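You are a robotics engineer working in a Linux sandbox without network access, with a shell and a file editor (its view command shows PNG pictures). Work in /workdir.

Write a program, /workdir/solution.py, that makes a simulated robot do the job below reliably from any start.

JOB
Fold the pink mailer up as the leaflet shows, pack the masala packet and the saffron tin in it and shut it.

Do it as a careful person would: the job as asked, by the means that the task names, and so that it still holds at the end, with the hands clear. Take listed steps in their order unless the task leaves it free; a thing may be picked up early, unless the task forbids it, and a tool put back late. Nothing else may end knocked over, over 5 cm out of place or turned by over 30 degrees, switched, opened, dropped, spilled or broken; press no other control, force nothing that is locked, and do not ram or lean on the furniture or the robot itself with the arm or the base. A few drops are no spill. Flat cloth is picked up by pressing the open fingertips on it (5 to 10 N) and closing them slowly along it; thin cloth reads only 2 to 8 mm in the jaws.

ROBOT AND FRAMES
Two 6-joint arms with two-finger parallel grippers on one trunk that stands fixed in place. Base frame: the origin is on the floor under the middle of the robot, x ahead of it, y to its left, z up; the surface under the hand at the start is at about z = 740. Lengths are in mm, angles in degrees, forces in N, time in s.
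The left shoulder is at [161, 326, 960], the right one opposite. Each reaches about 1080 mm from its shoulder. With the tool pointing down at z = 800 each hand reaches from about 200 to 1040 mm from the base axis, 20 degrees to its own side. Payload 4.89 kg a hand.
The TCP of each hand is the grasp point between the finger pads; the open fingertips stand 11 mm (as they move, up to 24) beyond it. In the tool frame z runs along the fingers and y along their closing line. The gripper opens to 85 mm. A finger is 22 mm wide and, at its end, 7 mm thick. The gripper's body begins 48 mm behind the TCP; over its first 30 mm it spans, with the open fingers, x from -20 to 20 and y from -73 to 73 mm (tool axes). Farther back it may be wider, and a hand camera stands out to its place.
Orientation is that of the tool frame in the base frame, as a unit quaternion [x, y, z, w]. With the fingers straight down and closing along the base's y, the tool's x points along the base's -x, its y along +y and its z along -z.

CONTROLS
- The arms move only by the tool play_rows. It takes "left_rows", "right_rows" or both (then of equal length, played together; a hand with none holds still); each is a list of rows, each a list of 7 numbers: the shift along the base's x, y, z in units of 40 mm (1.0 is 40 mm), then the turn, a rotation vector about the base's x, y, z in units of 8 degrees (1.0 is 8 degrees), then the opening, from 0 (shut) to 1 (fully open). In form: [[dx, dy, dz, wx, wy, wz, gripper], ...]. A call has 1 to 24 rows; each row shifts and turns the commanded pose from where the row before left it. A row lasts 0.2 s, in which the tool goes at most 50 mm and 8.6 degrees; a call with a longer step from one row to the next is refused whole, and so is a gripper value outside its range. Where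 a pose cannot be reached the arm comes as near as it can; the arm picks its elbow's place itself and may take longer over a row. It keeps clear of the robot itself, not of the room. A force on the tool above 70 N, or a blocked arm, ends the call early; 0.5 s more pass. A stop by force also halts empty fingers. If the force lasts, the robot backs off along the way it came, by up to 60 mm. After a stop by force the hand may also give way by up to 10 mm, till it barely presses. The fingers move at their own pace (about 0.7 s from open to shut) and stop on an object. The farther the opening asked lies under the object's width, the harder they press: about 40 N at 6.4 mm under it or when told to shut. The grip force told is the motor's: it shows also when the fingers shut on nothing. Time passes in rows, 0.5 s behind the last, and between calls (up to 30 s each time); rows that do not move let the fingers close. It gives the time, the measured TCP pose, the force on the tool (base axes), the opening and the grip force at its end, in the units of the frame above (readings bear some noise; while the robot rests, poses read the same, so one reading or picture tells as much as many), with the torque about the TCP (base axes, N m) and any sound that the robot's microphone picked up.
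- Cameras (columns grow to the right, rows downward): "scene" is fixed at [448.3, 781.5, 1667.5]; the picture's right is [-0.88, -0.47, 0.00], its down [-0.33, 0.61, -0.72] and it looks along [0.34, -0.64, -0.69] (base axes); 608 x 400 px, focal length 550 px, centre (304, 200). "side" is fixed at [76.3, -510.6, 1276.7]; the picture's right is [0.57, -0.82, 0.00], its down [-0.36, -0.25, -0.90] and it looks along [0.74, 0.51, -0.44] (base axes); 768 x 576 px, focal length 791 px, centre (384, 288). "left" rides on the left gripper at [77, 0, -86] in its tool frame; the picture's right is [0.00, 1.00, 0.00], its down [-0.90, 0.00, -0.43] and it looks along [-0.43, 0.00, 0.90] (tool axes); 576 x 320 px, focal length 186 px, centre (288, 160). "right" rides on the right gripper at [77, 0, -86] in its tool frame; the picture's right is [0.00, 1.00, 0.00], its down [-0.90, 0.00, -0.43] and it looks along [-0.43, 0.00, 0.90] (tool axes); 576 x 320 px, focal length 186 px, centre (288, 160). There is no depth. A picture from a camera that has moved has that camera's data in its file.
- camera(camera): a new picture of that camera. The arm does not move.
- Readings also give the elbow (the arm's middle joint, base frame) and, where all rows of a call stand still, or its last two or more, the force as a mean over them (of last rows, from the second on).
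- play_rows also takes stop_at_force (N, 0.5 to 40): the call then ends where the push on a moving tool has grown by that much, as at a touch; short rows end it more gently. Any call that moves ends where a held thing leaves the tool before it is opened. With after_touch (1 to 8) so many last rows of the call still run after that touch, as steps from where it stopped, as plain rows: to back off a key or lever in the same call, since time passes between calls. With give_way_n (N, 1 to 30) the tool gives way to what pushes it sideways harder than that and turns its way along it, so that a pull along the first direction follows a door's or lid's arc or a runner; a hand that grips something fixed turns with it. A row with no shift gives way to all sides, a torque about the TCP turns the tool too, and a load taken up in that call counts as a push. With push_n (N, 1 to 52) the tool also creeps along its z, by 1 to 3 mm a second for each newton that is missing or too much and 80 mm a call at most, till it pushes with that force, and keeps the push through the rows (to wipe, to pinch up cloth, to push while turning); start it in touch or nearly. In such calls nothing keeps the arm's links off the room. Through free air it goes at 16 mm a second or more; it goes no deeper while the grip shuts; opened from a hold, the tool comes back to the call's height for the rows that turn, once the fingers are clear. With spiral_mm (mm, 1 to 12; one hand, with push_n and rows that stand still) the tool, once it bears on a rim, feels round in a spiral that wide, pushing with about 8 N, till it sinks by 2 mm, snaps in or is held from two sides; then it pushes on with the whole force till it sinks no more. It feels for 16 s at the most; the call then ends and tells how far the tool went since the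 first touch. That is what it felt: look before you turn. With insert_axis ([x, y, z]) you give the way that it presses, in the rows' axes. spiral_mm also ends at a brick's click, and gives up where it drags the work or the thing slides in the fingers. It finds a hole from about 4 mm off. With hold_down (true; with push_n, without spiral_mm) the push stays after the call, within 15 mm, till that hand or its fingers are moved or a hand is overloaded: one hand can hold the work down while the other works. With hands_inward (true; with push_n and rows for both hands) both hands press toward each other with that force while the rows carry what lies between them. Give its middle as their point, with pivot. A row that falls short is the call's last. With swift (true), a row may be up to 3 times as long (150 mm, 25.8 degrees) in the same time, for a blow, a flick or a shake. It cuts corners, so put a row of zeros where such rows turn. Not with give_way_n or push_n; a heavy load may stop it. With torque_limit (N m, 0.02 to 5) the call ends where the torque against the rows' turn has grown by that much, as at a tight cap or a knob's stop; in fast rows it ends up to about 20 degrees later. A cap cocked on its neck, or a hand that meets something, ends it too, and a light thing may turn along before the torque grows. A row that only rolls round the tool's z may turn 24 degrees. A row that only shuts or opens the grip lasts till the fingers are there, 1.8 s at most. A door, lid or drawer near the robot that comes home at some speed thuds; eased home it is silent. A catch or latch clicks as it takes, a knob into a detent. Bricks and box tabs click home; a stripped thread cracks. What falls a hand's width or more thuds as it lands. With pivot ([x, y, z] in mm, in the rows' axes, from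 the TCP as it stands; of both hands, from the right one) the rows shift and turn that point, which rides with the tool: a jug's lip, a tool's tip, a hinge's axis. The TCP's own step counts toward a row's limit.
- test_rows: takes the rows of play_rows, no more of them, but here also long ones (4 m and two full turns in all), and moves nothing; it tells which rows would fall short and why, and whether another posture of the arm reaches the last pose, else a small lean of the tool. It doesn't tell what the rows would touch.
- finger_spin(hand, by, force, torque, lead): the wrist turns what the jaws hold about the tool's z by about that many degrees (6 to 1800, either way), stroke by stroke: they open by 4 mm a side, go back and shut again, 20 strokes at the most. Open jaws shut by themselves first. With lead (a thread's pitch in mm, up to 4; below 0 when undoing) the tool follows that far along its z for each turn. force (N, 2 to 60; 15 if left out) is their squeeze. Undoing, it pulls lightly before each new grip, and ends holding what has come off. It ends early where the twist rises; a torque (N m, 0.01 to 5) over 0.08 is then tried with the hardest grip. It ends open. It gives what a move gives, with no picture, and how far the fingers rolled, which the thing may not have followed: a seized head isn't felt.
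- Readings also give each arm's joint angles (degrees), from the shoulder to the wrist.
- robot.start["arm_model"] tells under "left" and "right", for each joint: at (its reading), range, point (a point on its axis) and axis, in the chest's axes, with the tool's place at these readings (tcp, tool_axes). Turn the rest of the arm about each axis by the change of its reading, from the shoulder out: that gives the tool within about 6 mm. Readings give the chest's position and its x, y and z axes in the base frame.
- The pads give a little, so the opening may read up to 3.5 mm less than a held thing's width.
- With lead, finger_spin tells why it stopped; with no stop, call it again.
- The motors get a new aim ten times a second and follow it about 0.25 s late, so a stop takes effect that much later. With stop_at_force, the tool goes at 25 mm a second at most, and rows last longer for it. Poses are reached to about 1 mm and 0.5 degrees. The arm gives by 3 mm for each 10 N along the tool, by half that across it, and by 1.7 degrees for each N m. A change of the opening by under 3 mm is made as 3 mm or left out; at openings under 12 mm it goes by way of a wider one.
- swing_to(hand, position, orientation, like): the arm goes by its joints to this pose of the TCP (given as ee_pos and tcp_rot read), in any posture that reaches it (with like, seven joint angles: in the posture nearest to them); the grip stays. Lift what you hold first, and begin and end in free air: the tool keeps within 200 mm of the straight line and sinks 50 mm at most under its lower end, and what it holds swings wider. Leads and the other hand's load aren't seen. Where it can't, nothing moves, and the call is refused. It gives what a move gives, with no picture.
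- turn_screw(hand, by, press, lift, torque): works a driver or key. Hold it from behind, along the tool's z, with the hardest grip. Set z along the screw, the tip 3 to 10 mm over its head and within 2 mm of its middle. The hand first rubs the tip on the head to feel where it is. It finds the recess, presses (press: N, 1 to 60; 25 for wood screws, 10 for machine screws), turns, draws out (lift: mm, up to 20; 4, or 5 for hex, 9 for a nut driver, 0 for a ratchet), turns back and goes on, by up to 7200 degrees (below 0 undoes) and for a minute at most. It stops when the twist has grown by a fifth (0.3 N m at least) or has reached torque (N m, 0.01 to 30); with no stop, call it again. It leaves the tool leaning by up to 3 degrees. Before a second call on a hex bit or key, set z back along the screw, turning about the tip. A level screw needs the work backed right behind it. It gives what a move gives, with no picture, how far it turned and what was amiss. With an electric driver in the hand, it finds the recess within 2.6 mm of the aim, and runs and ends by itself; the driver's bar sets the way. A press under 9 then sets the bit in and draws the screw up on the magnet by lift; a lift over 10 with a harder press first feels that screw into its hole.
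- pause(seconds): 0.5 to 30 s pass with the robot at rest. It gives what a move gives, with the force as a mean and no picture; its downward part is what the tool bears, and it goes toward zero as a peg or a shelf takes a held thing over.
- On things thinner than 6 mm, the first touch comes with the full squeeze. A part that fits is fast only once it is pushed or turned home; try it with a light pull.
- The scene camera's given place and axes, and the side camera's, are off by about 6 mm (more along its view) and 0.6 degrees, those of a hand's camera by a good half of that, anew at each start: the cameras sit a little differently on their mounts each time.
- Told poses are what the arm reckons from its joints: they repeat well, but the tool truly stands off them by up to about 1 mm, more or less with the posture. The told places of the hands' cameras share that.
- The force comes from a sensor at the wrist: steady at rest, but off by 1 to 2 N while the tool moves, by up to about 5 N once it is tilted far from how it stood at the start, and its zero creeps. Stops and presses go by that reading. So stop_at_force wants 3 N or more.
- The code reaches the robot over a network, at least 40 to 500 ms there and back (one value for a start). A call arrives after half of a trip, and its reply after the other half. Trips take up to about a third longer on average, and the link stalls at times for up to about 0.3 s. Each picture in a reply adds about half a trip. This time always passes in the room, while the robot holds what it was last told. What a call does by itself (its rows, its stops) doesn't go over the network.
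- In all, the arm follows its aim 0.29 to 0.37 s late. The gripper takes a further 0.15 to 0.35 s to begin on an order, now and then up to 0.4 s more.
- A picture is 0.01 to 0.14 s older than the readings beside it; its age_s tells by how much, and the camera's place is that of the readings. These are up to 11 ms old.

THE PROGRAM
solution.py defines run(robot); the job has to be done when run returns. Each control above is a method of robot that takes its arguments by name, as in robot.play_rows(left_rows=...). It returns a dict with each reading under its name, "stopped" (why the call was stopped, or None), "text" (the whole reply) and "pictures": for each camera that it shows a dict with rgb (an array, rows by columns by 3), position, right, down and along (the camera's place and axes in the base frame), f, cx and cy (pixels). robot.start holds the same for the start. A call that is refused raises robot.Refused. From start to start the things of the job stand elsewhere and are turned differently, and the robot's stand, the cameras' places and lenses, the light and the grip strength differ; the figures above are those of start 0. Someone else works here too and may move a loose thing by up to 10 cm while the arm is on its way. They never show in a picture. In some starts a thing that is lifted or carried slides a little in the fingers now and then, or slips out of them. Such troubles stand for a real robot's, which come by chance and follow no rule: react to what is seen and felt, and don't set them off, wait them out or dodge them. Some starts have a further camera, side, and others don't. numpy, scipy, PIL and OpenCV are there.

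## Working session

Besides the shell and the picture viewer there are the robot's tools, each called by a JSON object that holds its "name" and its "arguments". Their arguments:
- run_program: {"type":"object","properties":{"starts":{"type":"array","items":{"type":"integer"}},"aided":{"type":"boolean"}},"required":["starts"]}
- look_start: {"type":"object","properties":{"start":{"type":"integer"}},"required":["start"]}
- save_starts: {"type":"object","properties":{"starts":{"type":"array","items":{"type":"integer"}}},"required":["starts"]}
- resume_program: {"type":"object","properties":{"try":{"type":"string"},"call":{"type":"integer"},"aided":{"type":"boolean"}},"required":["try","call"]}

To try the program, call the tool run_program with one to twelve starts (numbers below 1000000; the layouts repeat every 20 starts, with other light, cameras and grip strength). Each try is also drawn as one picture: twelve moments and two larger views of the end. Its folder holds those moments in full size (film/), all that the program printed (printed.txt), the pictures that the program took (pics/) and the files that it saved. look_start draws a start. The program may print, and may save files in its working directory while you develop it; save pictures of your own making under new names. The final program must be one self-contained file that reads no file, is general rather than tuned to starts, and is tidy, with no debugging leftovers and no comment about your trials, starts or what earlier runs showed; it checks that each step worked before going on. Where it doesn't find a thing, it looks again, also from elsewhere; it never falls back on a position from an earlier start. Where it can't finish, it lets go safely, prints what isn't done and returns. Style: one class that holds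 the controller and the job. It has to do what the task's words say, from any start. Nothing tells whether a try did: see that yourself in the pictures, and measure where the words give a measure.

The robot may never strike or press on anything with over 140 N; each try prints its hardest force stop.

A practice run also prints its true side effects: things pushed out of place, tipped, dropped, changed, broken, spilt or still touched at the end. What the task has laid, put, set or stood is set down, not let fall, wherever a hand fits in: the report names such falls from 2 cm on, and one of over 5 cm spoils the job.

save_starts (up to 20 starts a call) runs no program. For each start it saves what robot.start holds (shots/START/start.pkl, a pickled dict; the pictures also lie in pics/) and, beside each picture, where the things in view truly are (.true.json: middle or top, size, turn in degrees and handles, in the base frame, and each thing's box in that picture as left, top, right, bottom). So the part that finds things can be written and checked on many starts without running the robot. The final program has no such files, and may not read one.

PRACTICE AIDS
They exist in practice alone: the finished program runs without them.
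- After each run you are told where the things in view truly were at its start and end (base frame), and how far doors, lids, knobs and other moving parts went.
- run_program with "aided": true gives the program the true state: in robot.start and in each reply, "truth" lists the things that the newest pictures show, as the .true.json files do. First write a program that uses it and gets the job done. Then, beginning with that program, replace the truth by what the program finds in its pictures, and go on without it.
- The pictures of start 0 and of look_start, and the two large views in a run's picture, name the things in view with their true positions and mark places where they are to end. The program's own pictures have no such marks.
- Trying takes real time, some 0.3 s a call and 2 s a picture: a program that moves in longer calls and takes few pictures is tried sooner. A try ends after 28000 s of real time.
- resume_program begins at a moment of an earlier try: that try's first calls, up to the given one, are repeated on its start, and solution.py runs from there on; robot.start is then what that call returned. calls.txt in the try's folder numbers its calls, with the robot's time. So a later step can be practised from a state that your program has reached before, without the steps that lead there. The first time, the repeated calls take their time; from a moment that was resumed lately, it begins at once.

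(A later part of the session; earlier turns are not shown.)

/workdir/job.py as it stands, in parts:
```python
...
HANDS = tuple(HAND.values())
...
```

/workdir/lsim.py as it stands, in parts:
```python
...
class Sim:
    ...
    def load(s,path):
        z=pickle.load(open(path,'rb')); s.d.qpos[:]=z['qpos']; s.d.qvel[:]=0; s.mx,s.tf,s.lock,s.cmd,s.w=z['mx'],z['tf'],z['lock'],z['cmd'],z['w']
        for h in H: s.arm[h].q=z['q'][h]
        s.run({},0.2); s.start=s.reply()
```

```bash
cd /workdir && sed -n 800,1200p job.py
```

```text
        wait, spot = self.shifted(way[0], (0, -30, 0)), self.pin(-30, 84, 10)
        self.approach({"left": over(spot, 80), "right": over(wait, 90)})
        self.hold("left", spot)
        self.expected = {"back": 18, "tipped": 1}
        self.move({"right": [wait, way[0]]})
        self.move({"right": way[1:]}, step=15)
        self.move({"right": way[-3:0:-2] + [wait, over(wait, 140)]})
        self.lift("left", 110)
        self.look()
        return self.mailer["back"] > 12

    def rod(self, angle, u=48):
        """The right hand's shut fingers, from the side, under the far end of the lid."""
        out, normal = np.array([0, cos(angle), sin(angle)]), np.array([0, -sin(angle), cos(angle)])
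        return self.pose((u, 54, CARD / 2) + 202 * out - 10 * normal, (-cos(30), 0, -sin(30)), camera=(0, 0, 1))

    def fold_back(self):
        self.place(4)
        ready, spot = self.rod(8, u=150), self.pin(-25, -1, 0, 66)
        self.approach({"left": over(self.pin(-25, 0, 0, 40), 100), "right": over(ready, 150)})
        self.hold("left", spot, height=45)
        self.expected = {"back": 68, "tipped": 0}
        self.move({"right": [ready, self.rod(8)]})
        self.move({"right": [self.rod(a) for a in range(15, 141, 5)]}, step=30)
        self.move({"right": [self.rod(a) for a in range(130, 59, -10)] + [self.rod(60, u=190)]})
        self.move({"left": [over(spot, 8), self.shifted(spot, (0, -20, 25)), self.shifted(spot, (0, -20, 80))]})
        self.look()
        return self.mailer["back"] > 50

    def fold_front(self):
        self.place(1.7)
        under, spot = self.front_push(-54, 50, -30), self.pin(-42, 12, 22, 10)
        wait = self.shifted(under, (0, -32, 0))
        self.approach({"left": over(spot, 110), "right": over(wait, 110)})
        self.hold("left", spot, 24)
        self.expected = {"front": 66}
        self.move({"right": [wait, under]})
        way = [self.front_push(-54, 48, a, np.interp(a, (60, 130), (55, 35))) for a in range(-20, 141, 10)]
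        self.move({"right": way}, step=12)
        self.move({"right": way[-2:7:-2] + [over(wait, 60), over(wait, 140)]})
        self.lift("left", 110)
        self.look()
        return self.mailer["front"] > 50

    # ---- ears and side walls

    def hold_base(self, side, ready):
        """The other hand holds the base down, while the hand of this side waits at the ready pose."""
        spot = self.pin(-side * 28, 4, 8, 8)
        self.approach({HAND[-side]: over(spot, 90), HAND[side]: ready})
        self.hold(HAND[-side], spot, 22)

    def ear_push(self, side, end, angle):
        up, inward = np.array([0, end * cos(68), sin(68)]), np.array([0, -end * sin(68), cos(68)])
        across = np.array([side, 0, 0])
        out, normal = across * cos(angle) + inward * sin(angle), inward * cos(angle) - across * sin(angle)
        point = (side * 85, end * 54, CARD / 2) + np.interp(angle, (0, 90), (26, 14)) * up + 39 * out - CARD / 2 * normal
        return self.pose(point, (-side * cos(35), 0, -sin(35)), toward=normal)

    def fold_ears(self, side):
        """Both ears of a side are bent far past square, so that they spring back to square."""
        hand = HAND[side]
        front, front_low, middle, back_low, clear = (self.pose((side * 165, v, z), (-side * cos(35), 0, -sin(35)))
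                                                     for v, z in ((-95, 140), (-95, 22), (0, 30), (95, 22), (0, 110)))
        ears = [hand + " front ear", hand + " back ear"]
        self.hold_base(side, front)
        self.expected = {"front": 60, "back": 60, **dict.fromkeys(ears, 88)}
        self.move({hand: front_low})
        for end, after in ((-1, back_low), (1, clear)):
            self.move({hand: [self.ear_push(side, end, a) for a in (-25, *range(0, 161, 10))]}, step=12)
            self.move({hand: [self.ear_push(side, end, a) for a in range(140, 39, -20)] + [middle, after]})
        self.lift(HAND[-side], 110)
        self.look()
        return min(self.mailer[ear] for ear in ears) > 60

    def wall_push(self, side, u, v, z, lean, pitch, opening=50.0):
        """The inner fingertip at this point of a side."""
        along = np.array([-side * sin(lean), cos(lean) * sin(pitch), -cos(lean) * cos(pitch)])
        return self.pose((side * u, v, z), along, (0, -cos(pitch), -sin(pitch)), opening, finger=(-side, 0, 0))

    def raise_flap(self, side):
        """Bend a side flap up from where it overhangs the table."""
        def at(angle, v=-37):
            return self.wall_push(side, 88 + 112 * cos(angle) + 7 * sin(angle), v, 112 * sin(angle) - 12 * cos(angle), 0, 56, 0.0)

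        hand = HAND[side]
        self.place(1.5, 0)
        self.hold_base(side, self.wall_push(side, 200, -75, 100, 0, 56, 0.0))
        self.expected = {hand + " wall": 48}
        self.move({hand: [at(-8, -75), at(-8)]})
        self.move({hand: [at(a) for a in range(0, 101, 10)]}, step=20)
        self.move({hand: [at(80), at(60), at(40), at(40, -80), over(at(40, -80), 110)]})
        self.lift(HAND[-side], 110)
        self.look()
        return self.mailer[hand + " wall"] > 32

    def ear_jaws(self, z, opening):
        return self.pose((85, 8, z), (0, sin(28), -cos(28)), opening=opening)

    def square_walls(self):
        """The left fingers draw their ears together, which stands both long walls up; the right hand pinches its ears to keep them so."""
        def tips(z, opening):
            return self.pose((-90, 0, z), camera=(-1, 0, 0), opening=opening)

        self.move({"left": tips(150, 85), "right": self.ear_jaws(130, 32)})
        self.approach({"left": tips(75, 85), "right": self.ear_jaws(105, 32)})
        self.expected = {"front": 87, "back": 87, "left wall": 33}
        self.move({"left": tips(56, 85)}, step=10, rest=1)
        for z, opening in ((52, 65), (46, 45), (41.5, 24)):
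            self.move({"left": tips(z, opening)}, rest=2)
        self.move({"right": self.ear_jaws(22, 32)}, step=25)
        self.grip("right", 0, 3)
        self.expect_between("right", 1.5, 7, "the ears")
        self.lift("left", 110)
        self.tow("right")
        self.move({"right": over(self.aim["right"], -5)})
        self.look(["left"])
        if min(self.mailer["front"], self.mailer["back"]) < 78:
            raise Stuck("the long walls do not stand upright")

    def tow(self, hand):
        """Slide the held mailer to its working place: square, in the middle and clear of the table's edge."""
        p, R, opening = self.aim[hand]
        held, turn = self.local(p), about_z(-90 - self.mailer["yaw"])
        self.mailer = {**self.mailer, "x": self.edge + INSET, "y": 0.0, "yaw": -90.0}
        self.move({hand: (self.world(held), turn * R, opening)}, step=15)

    def wall_jaws(self, side, z, opening, u=85.0, v=22.0, lean=0.0):
        """Jaws astride a side wall, the hand leaning over the box by this angle."""
        return self.pose((side * u, v, z), (side * sin(lean), cos(lean) * sin(33), -cos(lean) * cos(33)), (0, -cos(33), -sin(33)), opening)

    def roll_wall(self, side):
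        """Raise a side wall, roll its lining over the ears, pinch the two together and press the rim till the tabs click."""
        hand = HAND[side]
        self.expected.update({hand + " wall": 90, hand + " rim": 88, hand + " lining": 92})
        way = [self.wall_push(side, 88 + 112 * cos(a) + 7 * sin(a), -12, 112 * sin(a) - 6 * cos(a), 32, 45) for a in range(30, 91, 10)]
        self.move({hand: [self.wall_push(side, 225, -25, z, 32, 45) for z in (150, 52)] + way[:1]})
        self.move({hand: way}, step=20)
        way = [(88 - 46 * sin(a) + 6 * cos(a), np.interp(a, (0, 90), (-12, 0)), 72 + 40 * cos(a),
                np.interp(a, (20, 90), (32, 8)), np.interp(a, (0, 90), (45, 20))) for a in range(15, 91, 15)]
        way += [(41, 4, 59, 5, 22), (43, 9, 47, 2, 26), (47, 14, 37, 0, 30)]
        self.move({hand: [self.wall_push(side, *point) for point in way]}, step=10)
        self.move({hand: self.wall_jaws(side, 25, 46, u=73, lean=8)}, step=10, rest=1)
        self.clicks = 0
        for outward in (5, 7, 3, 9, 5):
            if self.squeeze_wall(side):
                self.seat_wall(side, outward)
            if self.clicks:
                return
        raise Stuck(f"the {hand} wall's tabs do not click")

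    def squeeze_wall(self, side):
        """Pinch the lining to the wall. The hand rights itself as it shuts, which lifts the tabs over the base."""
        hand = HAND[side]
        self.grip(hand, np.clip(self.opening(hand) + 4, 20, 46), 0)
        self.move({hand: self.wall_jaws(side, 23, self.aim[hand][2], lean=8)})
        self.grip(hand, 16, 3)
        self.move({hand: [self.wall_jaws(side, 23, 13, lean=lean) for lean in (6, 4, 2, 0)]}, rest=1)
        self.grip(hand, 0, 3)
        return 7 < self.opening(hand) < 12.5

    def seat_wall(self, side, outward):
        """From a pinch: the inner finger keeps the lining upright, while the palm presses the rim down."""
        hand = HAND[side]
        u = abs(self.local(self.tips(hand))[0])
        self.grip(hand, 15)
        self.move({hand: [self.wall_jaws(side, z, 15, u + outward) for z in (19, 19, 0, 0)] + [self.wall_jaws(side, 23, 15, u)]}, step=5)

    def hold_wall(self):
        self.move({"left": self.wall_jaws(-1, 28, 15, v=8)})
        self.grip("left", 0, 3)
        self.expect_between("left", 7, 12.5, "the left wall")
        self.move({"left": over(self.aim["left"], -4)})

    def let_go(self, hands):
        self.move({hand: (*self.aim[hand][:2], 24.0) for hand in hands}, rest=2)
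        self.move({hand: over(self.aim[hand], 130) for hand in hands})

    def lock_walls(self):
        if self.mailer["left rim"] > 25:
            raise Unfinished("a side wall is left half rolled")
        self.square_walls()
        self.roll_wall(-1)
        self.hold_wall()
        self.let_go(["right"])
        self.look(["right"])
        self.roll_wall(1)
        self.seat_wall(-1, 3)
        self.let_go(HANDS)
        self.expected.update(front=88, back=88)
        self.look()
        return min(self.mailer[crease] for crease in ("front", "back", "left wall", "right wall")) > 78

    def fetch_box(self):
        """Bring the open box back by its left wall if it has left its working place."""
        if np.hypot(self.mailer["x"] - self.edge - INSET, self.mailer["y"]) + 3 * abs(wrap(self.mailer["yaw"] + 90)) > 45:
            self.approach({"left": [self.wall_jaws(-1, z, 40, v=v) for z, v in ((130, -30), (85, 8))]})
            self.move({"left": self.wall_jaws(-1, 28, 40, v=8)}, step=15)
            self.hold_wall()
            self.tow("left")
            self.let_go(["left"])
            self.look()

    # ---- the lid

    def lid_axes(self, lid):
        """The lid's hinge, its way from the hinge and its inner normal."""
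        slope = 88 + lid
        return np.array([0, 54 + 65 * cos(88), CARD / 2 + 65 * sin(88)]), np.array([0, cos(slope), sin(slope)]), np.array([0, -sin(slope), cos(slope)])

    def lid_jaws(self, back=0.0, opening=0.0):
        hinge, up, _ = self.lid_axes(self.mailer["lid"])
        along = (sin(55), 0, 0) - up * cos(55)
        return self.pose(hinge + (-62, 0, 0) + 66 * up - back * along, along, (-1, 0, 0), opening)

    def tuck_push(self, angle):
        hinge, up, inward = self.lid_axes(self.mailer["lid"])
        out, normal = up * cos(angle) + inward * sin(angle), inward * cos(angle) - up * sin(angle)
        return self.pose(hinge + 104.6 * up + 42 * out - CARD / 2 * normal, (-sin(15), 0, -cos(15)), toward=normal)

    def crease_tuck(self):
        """The left hand pinches the lid, and the right one pushes the tuck over."""
        self.fetch_box()
        behind = self.tuck_push(-25)
        self.approach({"left": self.lid_jaws(95, 40), "right": over(behind, 50)})
        self.move({"left": self.lid_jaws(0, 40), "right": behind}, step=25)
        self.grip("left", 0, 3)
        self.expect_between("left", 1.5, 5, "the lid")
        self.expected = {"tuck": 56}
        self.move({"right": [self.tuck_push(a) for a in range(-10, 121, 10)]}, step=10)
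        self.move({"right": [self.tuck_push(a) for a in range(100, 19, -20)] + [over(behind, 40)]})
        self.grip("left", 36)
        self.move({"left": self.lid_jaws(110, 36)})
        self.look()
        return self.mailer["tuck"] > 35

    def wing_jaws(self, side, wing, lid, back=0.0, opening=0.0):
        hinge, up, inward = self.lid_axes(lid)
        out = np.array([side * cos(wing), 0, 0]) + inward * sin(wing)
        along = -(out * sin(35) + up * cos(35))
        return self.pose(hinge + (side * 77, 0, 0) + 56 * up + 26 * out - back * along, along, out, opening)

    def fold_wings(self):
        """Both hands fold the wings and tip the lid by them until they have entered the box."""
        def both(poses):
            return {hand: [self.wing_jaws(side, max(wing, self.mailer[hand + " wing"]), *rest) for wing, *rest in poses] for side, hand in HAND.items()}

        self.fetch_box()
        lid = self.mailer["lid"]
        self.approach(both([(0, lid, 80, 40)]))
        self.move(both([(0, lid, 0, 40)]))
        self.move(both([(0, lid)]), rest=3)
        for hand in HANDS:
            self.expect_between(hand, 1.5, 5, "its wing")
        self.expected = dict(TUCKED)
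        self.move(both([(a, 0) for a in range(0, 97, 8)] + [(np.interp(a, (20, 36), (96, 92)), a) for a in range(4, 37, 4)]))

    def leave_wing(self, side):
        self.grip(HAND[side], 34)
        self.move({HAND[side]: self.wing_jaws(side, 92, 36, 80, 34)})

    def astride(self, lid, tuck, at=36.0):
        """One fingertip on the tuck, this far from its crease, the other on the lid."""
        hinge, up, inward = self.lid_axes(lid)
        along_lid, off_lid = 104.6 + at * cos(tuck) + CARD / 2 * sin(tuck), at * sin(tuck) - CARD / 2 * cos(tuck)
        front = hinge + along_lid * up + off_lid * inward
        rear = hinge + (along_lid - np.sqrt(ASTRIDE ** 2 - (off_lid + CARD / 2) ** 2)) * up - CARD / 2 * inward
        return self.pose((front + rear) / 2 + (15, 0, 0), np.cross((1, 0, 0), front - rear), (1, 0, 0), ASTRIDE)

    def tuck_in(self):
        """The right hand bends the tuck under and brings the lid down, while the left one steadies the box."""
        entered = self.mailer["lid"] > 28 and min(self.mailer[hand + " wing"] for hand in HANDS) > 75
        lid, tuck = self.mailer["lid"] + 3 if entered else 36, self.mailer["tuck"]
        if not entered:
            self.fold_wings()
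            self.leave_wing(1)
        first = self.astride(lid, tuck)
        way = {"right": [self.pose((150, -90, 230), camera=(1, -1, 0), opening=ASTRIDE), over(first, 70), over(first, 25)]}
        (self.approach if entered else self.move)(way)
        self.expected = dict(TUCKED)
        self.move({"right": first})
        if not entered:
            self.leave_wing(-1)
        self.steady(-1)
        way = [*np.linspace((lid, tuck, 36), (48, 120, 36), 12), (53, 122, 36), (58, 122, 35), (63, 119, 32), (68, 112, 26), (73, 103, 19), (78, 94, 12)]
        self.move({"right": [self.astride(*point) for point in way]}, step=5, rest=1)
        self.lift("right", 100)
        self.lift("left", 100)
        self.look()
        return self.mailer["lid"] > 55 and self.mailer["tuck"] > 92 and min(self.mailer[hand + " wing"] for hand in HANDS) > 75

    def press_lid(self):
        above, near, home = (self.pose((0, -30, z), (0, sin(10), -cos(10))) for z in (170, 115, 61))
        self.approach({"right": [above, near]})
        self.expected = {"lid": 90, "tuck": 90}
        self.move({"right": home}, step=6, rest=2)
        height = self.tips("right")[2] - TABLE
        self.lift("right", 100)
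        self.look()
        return height < 71 and self.mailer["lid"] > 84

    # ---- the job

    def attempt(self, what, tries, step, *arguments):
        """Repeat a step until its own check passes."""
        for _ in range(tries):
            try:
                if step(*arguments):
                    return
            except Stuck as trouble:
                print(f"{what}: {trouble}")
                self.back_off()
                self.look()
        raise Unfinished("it did not work")

    def steps(self):
        return [("find the blank", 4, self.survey),
                ("clear the packet out of the way", 5, self.make_room, PACKET),
                ("clear the tin out of the way", 5, self.make_room, TIN),
                ("lay the blank at the table's edge", 5, self.place),
                ("crease the back wall", 3, self.raise_back),
                ("fold the back wall", 3, self.fold_back),
                ("fold the front wall", 3, self.fold_front),
                ("fold the right ears", 3, self.fold_ears, 1),
                ("fold the left ears", 3, self.fold_ears, -1),
                ("raise the left wall", 3, self.raise_flap, -1),
                ("raise the right wall", 3, self.raise_flap, 1),
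                ("roll the side walls in", 3, self.lock_walls),
                ("pack the tin", 10, self.pack, TIN, 1),
                ("pack the packet", 10, self.pack, PACKET, -1),
                ("fold the tuck", 3, self.crease_tuck),
                ("tuck the lid in", 4, self.tuck_in),
                ("press the lid shut", 3, self.press_lid)]

    def run(self):
        steps = self.steps()
        for index, step in enumerate(steps):
            try:
                self.attempt(*step)
            except (Unfinished, Stuck, self.robot.Refused) as trouble:
                print(f"Stopped at '{step[0]}': {trouble}. Not done: {', '.join(s[0] for s in steps[index:])}.")
                with suppress(self.robot.Refused):
                    self.back_off()
                return
        print("The mailer is folded, packed and shut.")


def run(robot):
    Job(robot).run()
```

```bash
cd /workdir && cat dbg.py && cat flt2.py && cat sol_flt.py && cat sol_resume.py && cat faults.cfg && cat off.py && cat sm.py && cat lg.py; cat resume.cfg
```

```text
# development wrapper: logs to log.txt, saves camera replies and checkpoints
import pickle,time,sys,os,re,numpy as np,cv2,job
from job import *
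np.set_printoptions(precision=1,suppress=True,linewidth=220)
def short(n):
    n=n.replace('pink mailer ','')
    for a,b in (('front wall','front'),('back wall','back'),('tuck flap','tuck'),('outer wall','wall'),('wall top','rim'),('inner wall','lining'),('lid wing','wing')): n=n.replace(a,b)
    return n
def ab(n): return n[0].upper()+''.join(w[:2] for w in n.split()[1:]) if ' ' in n else n[:2].upper()
class Tap:
    def __init__(s,robot,d): s.r,s.d,s.start,s.Refused=robot,d,robot.start,robot.Refused
    def __getattr__(s,name):
        def f(**k):
            fr=sys._getframe(1)
            while fr.f_code.co_name in('move','grip','lift','hold','approach','carry','press'): fr=fr.f_back
            if name=='play_rows' and fr.f_code.co_name in s.d.slow:
                n=max(len(v) for a,v in k.items() if a.endswith('rows')); c=s.d.slow[fr.f_code.co_name]
                for i in range(0,n,c):
                    kk={a:(v[i:i+c] if a.endswith('rows') else v) for a,v in k.items()}; r=s.r.play_rows(**kk); s.d.called(name,kk,r)
                    if r['stopped']:
                        r=dict(r); r['stopped']=re.sub(r'row (\d+)',lambda m:f'row {int(m.group(1))+i}',r['stopped']); break
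                return r
            r=getattr(s.r,name)(**k); s.d.called(name,k,r); return r
        return f
class Dbg(job.Job):
    film=(); slow={}
    def __init__(s,robot,n=0):
        s.f=open('log.txt','w'); s.n=n; s.th={}; s.shots=[]; s.fresh=set(); s.t0=time.time(); s.idx=0; os.makedirs('d',exist_ok=True); s.raw=robot; s.nlook=0; s.label=''
        super().__init__(Tap(robot,s)); s.eat(robot.start)
    def log(s,*a): print(*a,file=s.f,flush=True)
    def eat(s,r):
        for t in r.get('truth') or []: s.th[short(t['name'])]=t; s.fresh.add(short(t['name']))
    def tstate(s):
        m=s.th.get('pink mailer')
        return m and dict(x=m['centre'][0],y=m['centre'][1],yaw=m['yaw'],**{k:s.th[k]['now'] for k in FLAT if k in s.th and k in s.fresh})
    def called(s,name,k,r):
        s.n+=1; s.eat(r)
        if name=='camera':
            c=k['camera']; p=dict(r['pictures'][c]); p['rgb']=cv2.imencode('.png',np.ascontiguousarray(p['rgb']))[1]
            s.shots.append((c,p,{k:v for k,v in s.reply.items() if k.startswith(HANDS)})); return
        if name!='play_rows': return
        s.fresh=set(); s.eat(r); o=''; fr=sys._getframe(2)
        while fr.f_code.co_name in('move','grip','lift','hold','f','approach','carry','press'): fr=fr.f_back
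        for h in HANDS:
            if h+'_rows' not in k and np.linalg.norm(r[h+'_force'])<4: continue
            tp=np.array(r[h+'_ee_pos'])+Rot.from_quat(r[h+'_tcp_rot']).apply([0,0,reach(r[h+'_gripper_width'])]); f=r[h+'_force']
            if s.mailer: tp=s.local(tp); f=about_z(-s.mailer['yaw']).apply(f)
            o+=f" {h[0].upper()}({tp[0]:.0f},{tp[1]:.0f},{tp[2]:.0f}) F({f[0]:.0f},{f[1]:.0f},{f[2]:.0f}) w{r[h+'_gripper_width']:.1f}"
        for l in r['text'].split('\n'):
            if l and not l.startswith(('t:','left_','right_','chest','left joints allow','right joints allow','stops so far')) and l!=r['stopped']: o+=' | '+l[:150]
        if r['stopped']: o+=' STOP '+r['stopped'][:200]
        ang=' '.join(f"{ab(c)}={s.th[c]['now']:.0f}" for c in FLAT if c in s.fresh and abs(s.th[c]['now'])>2)
        if s.slow and s.mailer and 'pink mailer' in s.fresh: m=s.th['pink mailer']; q=s.local(np.array(m['centre'])); ang+=f" M({q[0]:.1f},{q[1]:.1f},{q[2]:.1f};{wrap(m['yaw']-s.mailer['yaw']):.1f})"
        s.log(f"  {s.n} t={r['t']:.0f} {fr.f_code.co_name}{o}"+(' ~ '+ang if ang else ''))
        if fr.f_code.co_name in s.film:
            for c in s.filmcams: s.eat(s.raw.camera(camera=c)); s.n+=1
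    filmcams=('scene',)
    def peep(s,tag,keys=('front','back'),cams=('scene','left','right')):
        s.fresh=set()
        for c in cams:
            if not all(k in s.fresh for k in keys): s.eat(s.raw.camera(camera=c)); s.n+=1
        o=' '.join(f"{h[0].upper()}{s.local(s.tips(h)).round().astype(int).tolist()} f{s.reply[h+'_force'][2]:.0f} w{s.opening(h):.0f}" for h in HANDS)
        s.log('@',tag,o,*[f"{ab(k)}={s.th[k]['now']:.1f}" for k in keys if k in s.fresh])
    def dump(s,kind,**k):
        s.nlook+=1; pickle.dump(dict(kind=kind,shots=s.shots,mounts=s.mounts,mailer=s.mailer,edge=s.edge,truth=s.tstate(),th=dict(s.th),fresh=set(s.fresh),label=s.label,**k),open(f'd/{s.nlook:02d}_{kind}.pkl','wb')); s.shots=[]
    def report(s,tag):
        m,t=s.mailer,s.tstate(); o=f"#{s.n} {tag}{s.nlook} in {m['x']-s.edge:.1f} y {m['y']:.1f} yaw {m['yaw']:.1f}"
        if t: o+=f" err({m['x']-t['x']:.1f},{m['y']-t['y']:.1f},{wrap(m['yaw']-t['yaw']):.1f})"
        for c in FLAT:
            tv=t.get(c) if t else None
            if abs(m[c])>4 or abs(tv or 0)>4: o+=f" {ab(c)}={m[c]:.0f}"+(f"/{tv:.0f}" if tv is not None else '')
        s.log(o)
    def survey(s):
        r=super().survey(); s.dump('survey'); s.report('survey'); s.log('#s',[round(float(match(s.views[i:i+2],s.mounts,s.mailer)),3) for i in range(0,8,2)]); s.log('# edge',s.edge,{c:m.round(1).tolist() for c,m in s.mounts.items()}); return r
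    def look(s,hands=HANDS):
        before=dict(s.mailer); expected=dict(s.expected); t=time.process_time()
        try: super().look(hands)
        finally: s.dump('look',before=before,expected=expected); s.report(f'({time.process_time()-t:.1f}s) look')
    def moved(s):
        r=super().moved(); t=s.tstate(); m=s.mailer; fr=sys._getframe(1)
        while fr.f_code.co_name in('confirm','approach','hold','hold_base'): fr=fr.f_back
        s.log(f"#c {s.n} {fr.f_code.co_name}{s.nlook} {r} {match(s.views,s.mounts,m):.2f}"+(f" true {np.hypot(m['x']-t['x'],m['y']-t['y'])+2*abs(wrap(m['yaw']-t['yaw'])):.1f}" if t else '')); return r
    def item(s,n):
        t=s.th.get(n); return f" true {s.local(np.array(t['centre']))} {wrap(t['yaw']-s.mailer['yaw']-90,180):.0f} tilt {t['tilt']}" if t and n in s.fresh else ''
    def peek(s,hand,name):
        r=super().peek(hand,name); s.log(f"#i peek {name[:3]} {r and np.array(r)}"+s.item(name)); return r
    def off_centre(s,name,hand):
        r=super().off_centre(name,hand); s.log(f"#i held {name[:3]} {r:.1f} tips {s.local(s.tips(hand))}"+s.item(name)); return r
    def snap(s,cameras):
        v=super().snap(cameras); name=sys._getframe(1).f_code.co_name
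        if name not in ('look','survey'): s.dump(name)
        return v
    first=0
    def steps(s): return super().steps()[s.first:]
    def attempt(s,what,tries,step,*a):
        s.idx=[x[0] for x in job.Job.steps(s)].index(what); s.label=what
        pickle.dump(dict(n=s.n,state={k:getattr(s,k) for k in('aim','mounts','mailer','edge')}),open(f'd/ck{s.idx:02d}.ck','wb'))
        s.log(f"== {s.idx} {what} call {s.n} t={s.reply['t']:.0f} real {time.time()-s.t0:.0f}")
        def wrapped(*a):
            try: r=step(*a)
            except Exception as e: s.log('!! ',type(e).__name__,str(e)[:200]); raise
            if not r: s.log('!! check failed')
            return r
        super().attempt(what,tries,wrapped,*a)
    def restore(s,run,idx):
        import glob; c=pickle.load(open(glob.glob(f'/workdir/runs/{run}*/d/ck{idx:02d}.ck')[0],'rb')); s.n=c['n']; s.__dict__.update(c['state']); s.first=idx
# fault injection (dev only)
from dbg import *
class Flt(Dbg):
    plan={}
    def attempt(s,what,tries,step,*a):
        idx=[x[0] for x in job.Job.steps(s)].index(what); s.armed=None; f=s.plan.get(idx)
        if f and f[0]=='shove': s.shove(idx,*f[1:])
        elif f: s.armed=list(f)
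        super().attempt(what,tries,step,*a)
    def shove(s,idx,du,dv):
        s.log(f'!! SHOVE {idx} {du} {dv}'); h='left'; k=1.35
        if idx<14:
            p=s.pin(-14,0); s.move({h:[over(p,150),over(p,30)]}); s.press({h:p},12); q=s.shifted(p,(k*du,k*dv,0)); s.move({h:pressing(q,12)},step=14,rest=1)
            s.move({h:[over(q,10),over(q,170)]})
        else:
            h=HAND[-int(np.sign(du))]; e=-np.sign(du)
            p=s.pose((e*125,-dv/4,25),(-e*sin(35),sin(15),-cos(35))); q=s.shifted(p,(du-e*25,0,0))
            s.move({h:[over(s.shifted(p,(e*40,-30,0)),100),p]}); s.move({h:q},step=10,rest=1); s.move({h:over(s.shifted(q,(e*30,-30,0)),100)})
        s.move({h:s.vantage(h)},rest=2)
    def move(s,ways,*a,**k):
        f=getattr(s,'armed',None); fr=sys._getframe(1)
        while fr.f_code.co_name in('move','grip','lift','hold','approach','carry','press'): fr=fr.f_back
        if f and f[0]=='drop' and fr.f_code.co_name=='bring' and k.get('carrying'):
            s.armed=None; (h,w),=ways.items(); a0,b0=w[-2],w[-1]; ua,ub=(s.local(p[0])[0] for p in (a0,b0)); t=(f[1]-ua)/(ub-ua)
            super().move({h:w[:-1]+[(a0[0]+t*(b0[0]-a0[0]),a0[1],a0[2])]},*a,**k); s.log(f'!! DROP {f[1]}'); s.grip(h,62); s.grip(h,SQUEEZE); return False
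        if f and f[0]=='stuck' and fr.f_code.co_name==f[1]:
            f[2]-=1
            if f[2]==0:
                s.armed=None; part=f[3] if len(f)>3 else 1
                super().move({h:(w[:max(1,int(len(w)*part))] if isinstance(w,list) else w) for h,w in ways.items()},*a,**k); raise Stuck('INJECTED '+f[1])
        return super().move(ways,*a,**k)
import sys; sys.path.insert(0,'/workdir')
from flt2 import *
def run(robot):
    st=int(re.search(r'start(\d+)',os.getcwd()).group(1)); cfg=eval(open('/workdir/resume.cfg').read()).get(st)
    d=Flt(robot); d.plan=eval(open('/workdir/faults.cfg').read()).get(st,{})
    if cfg and robot.start['t']>0: d.restore(f'{cfg[0]:03d}_start{st}',cfg[1])
    d.run()
import sys; sys.path.insert(0,'/workdir')
from dbg import *
def run(robot):
    st=re.search(r'start(\d+)',os.getcwd()).group(1); cfg=eval(open('/workdir/resume.cfg').read()).get(int(st))
    d=Dbg(robot)
    if cfg and robot.start['t']>0: d.restore(f'{cfg[0]:03d}_start{st}',cfg[1])
    d.run()
{52:{5:('shove',60,45),10:('shove',-60,60),12:('drop',135),14:('shove',85,40)},
 58:{4:('shove',-70,40),7:('shove',80,30),11:('shove',-70,60),13:('drop',-125),16:('shove',-80,40)},
 59:{6:('shove',70,50),9:('shove',60,70),12:('shove',80,40),13:('drop',-85),15:('shove',-85,-30)},
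 60:{8:('shove',-90,20),12:('drop',80),13:('shove',-70,60),15:('stuck','tuck_in',3,0.6)},
 61:{5:('stuck','fold_back',4,0.6),7:('stuck','fold_ears',2,0.7),11:('stuck','square_walls',9),13:('drop',-45),15:('stuck','fold_wings',4,0.4)},
 62:{6:('stuck','fold_front',5,0.6),9:('stuck','raise_flap',2,0.7),12:('drop',45),14:('stuck','crease_tuck',4,0.6),15:('stuck','tuck_in',2)}}
# offset of the measured pose from the vantage at each look
import sys,glob,pickle,numpy as np
from job import *
for d in sorted(glob.glob(f'runs/{sys.argv[1]}*')):
    o=[]; last=None; mx=0
    for f in sorted(glob.glob(d+'/d/*_look.pkl'),key=lambda f:int(f.split('/')[-1].split('_')[0])):
        c=pickle.load(open(f,'rb')); j=Job.__new__(Job); j.edge=c['edge']; r=c['shots'][-1][2]
        e=np.array([np.array(r[h+'_ee_pos'])-j.vantage(h)[0] for h in HANDS])
        if np.abs(e).max()>20: continue
        mx=max(mx,norm(e,axis=1).max())
        if last is None or np.abs(e-last).max()>1.3: o.append(f"{c['label'][:22]}:{e.round().astype(int).tolist()}".replace(', ',','))
        last=e
    print(d[5:],round(mx,1),' '.join(o) if len(sys.argv)>2 else '')
# summary of a run: sm.py RUN
import sys,re,glob
for d in sorted(glob.glob(f'/workdir/runs/{sys.argv[1]}*')):
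    L=open(d+'/log.txt').read().split('\n'); step=None; o=[]; fails={}
    for i,l in enumerate(L):
        if l.startswith('=='): step=int(l.split()[1])
        elif l.startswith('!! check'): fails[step]=fails.get(step,0)+1
        elif l.startswith('!!'): o.append(f'[{step}]{l[2:110]}')
        elif l.startswith('#c') and l.split()[3]=='True': o.append(f'[{step}]{l}')
        elif 'STOP' in l and 'was asked' not in l and ('left the tool' not in l or step in (1,2,12,13)): o.append(f'[{step}]{l[:130]}')
        elif l.startswith('#i peek') and 'None' not in l: o.append(l[8:].replace('  ',' ').split(' tilt')[0])
        elif l.startswith('#i held') and float(re.search(r'true \[ *\S+ +\S+ +([\d.]+)',l).group(1) if 'true' in l else 100)<100: o.append(l[3:])
    sq=[l for l in L if re.match(r'  \d+ t=\d+ square_walls',l)]
    errs=[[abs(float(x)) for x in m.groups()] for l in L for m in [re.search(r'err\((\S+),(\S+),(\S+)\)',l)] if m]
    print(d.split('/')[-1],'fails',fails,'walls',re.findall(r'(?:FR|BA)=(\d+)',sq[-1]) if sq else None,'seats',sum('seat_wall' in l for l in L),'err',[max(e[i] for e in errs) for i in range(3)] if errs else None)
    print('   ',' | '.join(o))
# compact log view: lg.py RUN_start [from-step] [to-step] [crease regex] [skip regex]
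import sys,re,glob
f=glob.glob(f'/workdir/runs/{sys.argv[1]}*/log.txt')[0]; a=int(sys.argv[2]); b=int(sys.argv[3]); keep=sys.argv[4] if len(sys.argv)>4 else '.'; skip=sys.argv[5] if len(sys.argv)>5 else 'XXX'
on=False
for l in open(f):
    l=l.rstrip()
    if l.startswith('=='): on=a<=int(l.split()[1])<=b
    if not on or l.startswith('  ') and re.search(skip,l.split()[2]): continue
    l=re.sub(r'; the commanded pose[^~]*',' ',l); l=re.sub(r' t=\d+','',l,count=1); l=l.replace('stopped in ','')
    print(' '.join(w for w in l.split() if not re.match(r'[A-Z][A-Za-z]+=',w) or re.match(keep,w))[:190])
{}
```

```bash
cd /workdir && python3 off.py 042 | head -80; ls
```

```text
042_start46 2.6 
042_start47 5.8 
042_start48 3.5 
042_start49 3.3 
042_start50 2.7 
042_start51 3.6 
042_start52 1.0 
042_start53 2.5 
042_start54 3.1 
042_start55 3.5 
042_start56 3.1 
042_start57 3.5 
__pycache__
c1.py
c2.py
c3.py
c4.py
c5.py
c6.py
cal.py
cal2.py
cal3.py
cal4.py
cal5.py
ck
dbg.py
dbg_old.py
dev.py
dry
faults.cfg
flt.py
flt2.py
ghost.py
ik1.py
job.py
job_old.py
job_v034.py
job_v041.py
kchk.py
kin.py
lg.py
lsim.py
mock.py
off.py
pics
pm.py
resume.cfg
runs
seq.py
sheet.py
shots
sl.py
sm.py
sol_flt.py
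sol_resume.py
solution.py
start0
t1.py
t2.py
t3.py
t4.py
t5.py
util.py
v
vdev.py
vis.py
vv.py
```

```bash
cd /workdir && grep -h "STOP" runs/04[24]*/log.txt | sed 's/.*STOP //; s/ ~.*//; s/[0-9]\+/N/g' | sort | uniq -c; grep -h "STOP" runs/042*/log.txt | grep "left the tool" | awk '{print $3}' | sort | uniq -c; python3 off.py 042 v | cut -c1-400
```

```text
     23 stopped in row N (left hand): the force on the tool changed by as much as was asked; the commanded pose now lies on the row's line, as far along as the tool got
      3 stopped in row N (left hand): the force on the tool passed its limit at N N (the readings are from after the stop); the commanded pose is now the measured one
     30 stopped in row N (left hand): the held thing left the tool; the commanded pose is now the measured one
     23 stopped in row N (right hand): the force on the tool changed by as much as was asked; the commanded pose now lies on the row's line, as far along as the tool got
     24 stopped in row N (right hand): the held thing left the tool; the commanded pose is now the measured one
      1 bring
      1 roll_wall
      3 square_walls
     33 squeeze_wall
      2 tuck_in
042_start46 2.6 clear the packet out o:[[0,0,0],[0,0,0]] fold the back wall:[[1,0,2],[1,0,0]] roll the side walls in:[[1,-1,0],[0,0,-1]]
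042_start47 5.8 lay the blank at the t:[[-1,2,2],[0,0,1]] fold the back wall:[[2,1,4],[0,-3,1]] roll the side walls in:[[0,0,0],[0,0,0]] tuck the lid in:[[-1,0,0],[-1,-1,1]]
042_start48 3.5 clear the tin out of t:[[0,0,0],[-1,0,0]] crease the back wall:[[-1,0,0],[1,0,1]] fold the back wall:[[-2,-1,1],[0,-1,0]] roll the side walls in:[[1,0,0],[0,0,-1]]
042_start49 3.3 clear the packet out o:[[0,0,1],[0,0,1]] lay the blank at the t:[[1,1,0],[1,-1,0]] fold the back wall:[[-1,2,1],[1,-1,0]] fold the left ears:[[1,2,2],[1,-1,0]] roll the side walls in:[[0,0,0],[0,1,0]]
042_start50 2.7 clear the packet out o:[[0,0,0],[0,-1,0]] lay the blank at the t:[[-1,1,1],[0,0,0]] fold the back wall:[[-2,1,2],[0,0,0]] roll the side walls in:[[0,0,0],[0,0,0]]
042_start51 3.6 clear the packet out o:[[0,1,0],[0,0,0]] fold the back wall:[[-2,0,2],[1,-2,1]] fold the left ears:[[0,0,2],[0,-3,0]] raise the right wall:[[-1,0,3],[0,-4,0]] roll the side walls in:[[0,0,0],[0,0,0]]
042_start52 1.0 clear the tin out of t:[[0,0,0],[0,0,1]] lay the blank at the t:[[0,0,-1],[0,0,-1]]
042_start53 2.5 clear the tin out of t:[[0,-1,0],[-1,0,0]] fold the back wall:[[1,0,1],[0,-1,0]] raise the left wall:[[0,1,2],[-1,-1,1]] roll the side walls in:[[0,-1,0],[0,0,0]]
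042_start54 3.1 clear the packet out o:[[-1,0,0],[0,0,1]] fold the back wall:[[1,0,3],[0,-1,0]] roll the side walls in:[[0,0,0],[0,1,-1]]
042_start55 3.5 clear the tin out of t:[[0,0,0],[-1,0,0]] crease the back wall:[[-1,1,1],[0,0,0]] fold the back wall:[[0,1,2],[0,-2,0]] roll the side walls in:[[0,-1,0],[0,0,0]]
042_start56 3.1 clear the packet out o:[[0,0,1],[0,-1,0]] roll the side walls in:[[0,0,0],[0,1,0]] pack the packet:[[0,1,0],[0,1,0]]
042_start57 3.5 clear the tin out of t:[[0,0,0],[0,0,0]] lay the blank at the t:[[0,0,1],[-2,0,1]] fold the back wall:[[0,0,2],[-2,0,0]] fold the left ears:[[2,0,2],[-2,0,0]] raise the left wall:[[1,0,3],[-2,0,-1]] roll the side walls in:[[-1,0,0],[0,1,0]] pack the packet:[[0,1,1],[0,0,0]] pack the packet:[[-1,0,0],[0,0,0]]
```

```bash
cd /workdir && cat > st.py <<'E'
# is the hand at rest when the move returns? compare reply pose with picture pose
import sys,glob,pickle,numpy as np
from job import *
E=[]
for f in glob.glob(f'runs/{sys.argv[1]}*/d/*.pkl'):
    c=pickle.load(open(f,'rb'))
    for cam,p,r in c['shots']:
        if cam in HANDS:
            q=Rot.from_quat(r[cam+'_tcp_rot']).inv().apply(np.array(p['position'])-r[cam+'_ee_pos']); E.append((f.split('/')[1],cam,c['kind'],q))
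import collections
D=collections.defaultdict(list)
for run,cam,k,q in E: D[run,cam].append((k,q))
K=collections.defaultdict(list)
for key,v in D.items():
    m=np.median([q for k,q in v],axis=0)
    for k,q in v: K[k].append(norm(q-m))
for k,v in K.items(): print(k,len(v),np.percentile(v,[50,90,99,100]).round(2))
E
python3 st.py 042; python3 lg.py 042_start47 5 5 'XX'
```

```text
moved 730 [0.62 1.52 3.77 4.72]
look 552 [0.35 0.56 0.78 0.96]
survey 120 [0.63 3.01 4.64 4.78]
== 5 fold the back wall call 117 real 129
118 fold_back L(-26,10,113) F(0,-1,-2) w0.0 R(152,255,171) F(0,0,1) w0.0 ~
#c 122 fold_back17 False 0.97 true 4.8
123 fold_back L(-26,5,61) F(0,-1,-1) w0.0 ~
124 fold_back L(-27,6,12) F(1,-2,9) w0.0 ~
#c 128 fold_back18 False 0.80 true 2.0
129 fold_back L(-27,6,12) F(2,-2,9) w0.0 R(50,255,21) F(1,0,1) w0.0 ~
130 fold_back L(-27,6,12) F(0,-1,10) w0.0 R(50,-68,164) F(0,1,1) w0.0 ~
131 fold_back L(-27,6,12) F(0,-1,11) w0.0 R(50,-94,140) F(-0,1,1) w0.0 ~
132 fold_back L(-27,6,12) F(-1,-2,11) w0.0 R(193,163,173) F(-0,1,1) w0.0 ~
133 fold_back L(-27,-14,96) F(1,-1,-1) w0.0 ~
134 look L(-162,-69,214) F(0,1,-1) w0.0 R(162,-73,211) F(0,-0,1) w0.0
#138 (1.3s) look19 in 21.1 y -0.6 yaw -89.7 err(-1.4,0.4,-0.7)
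```

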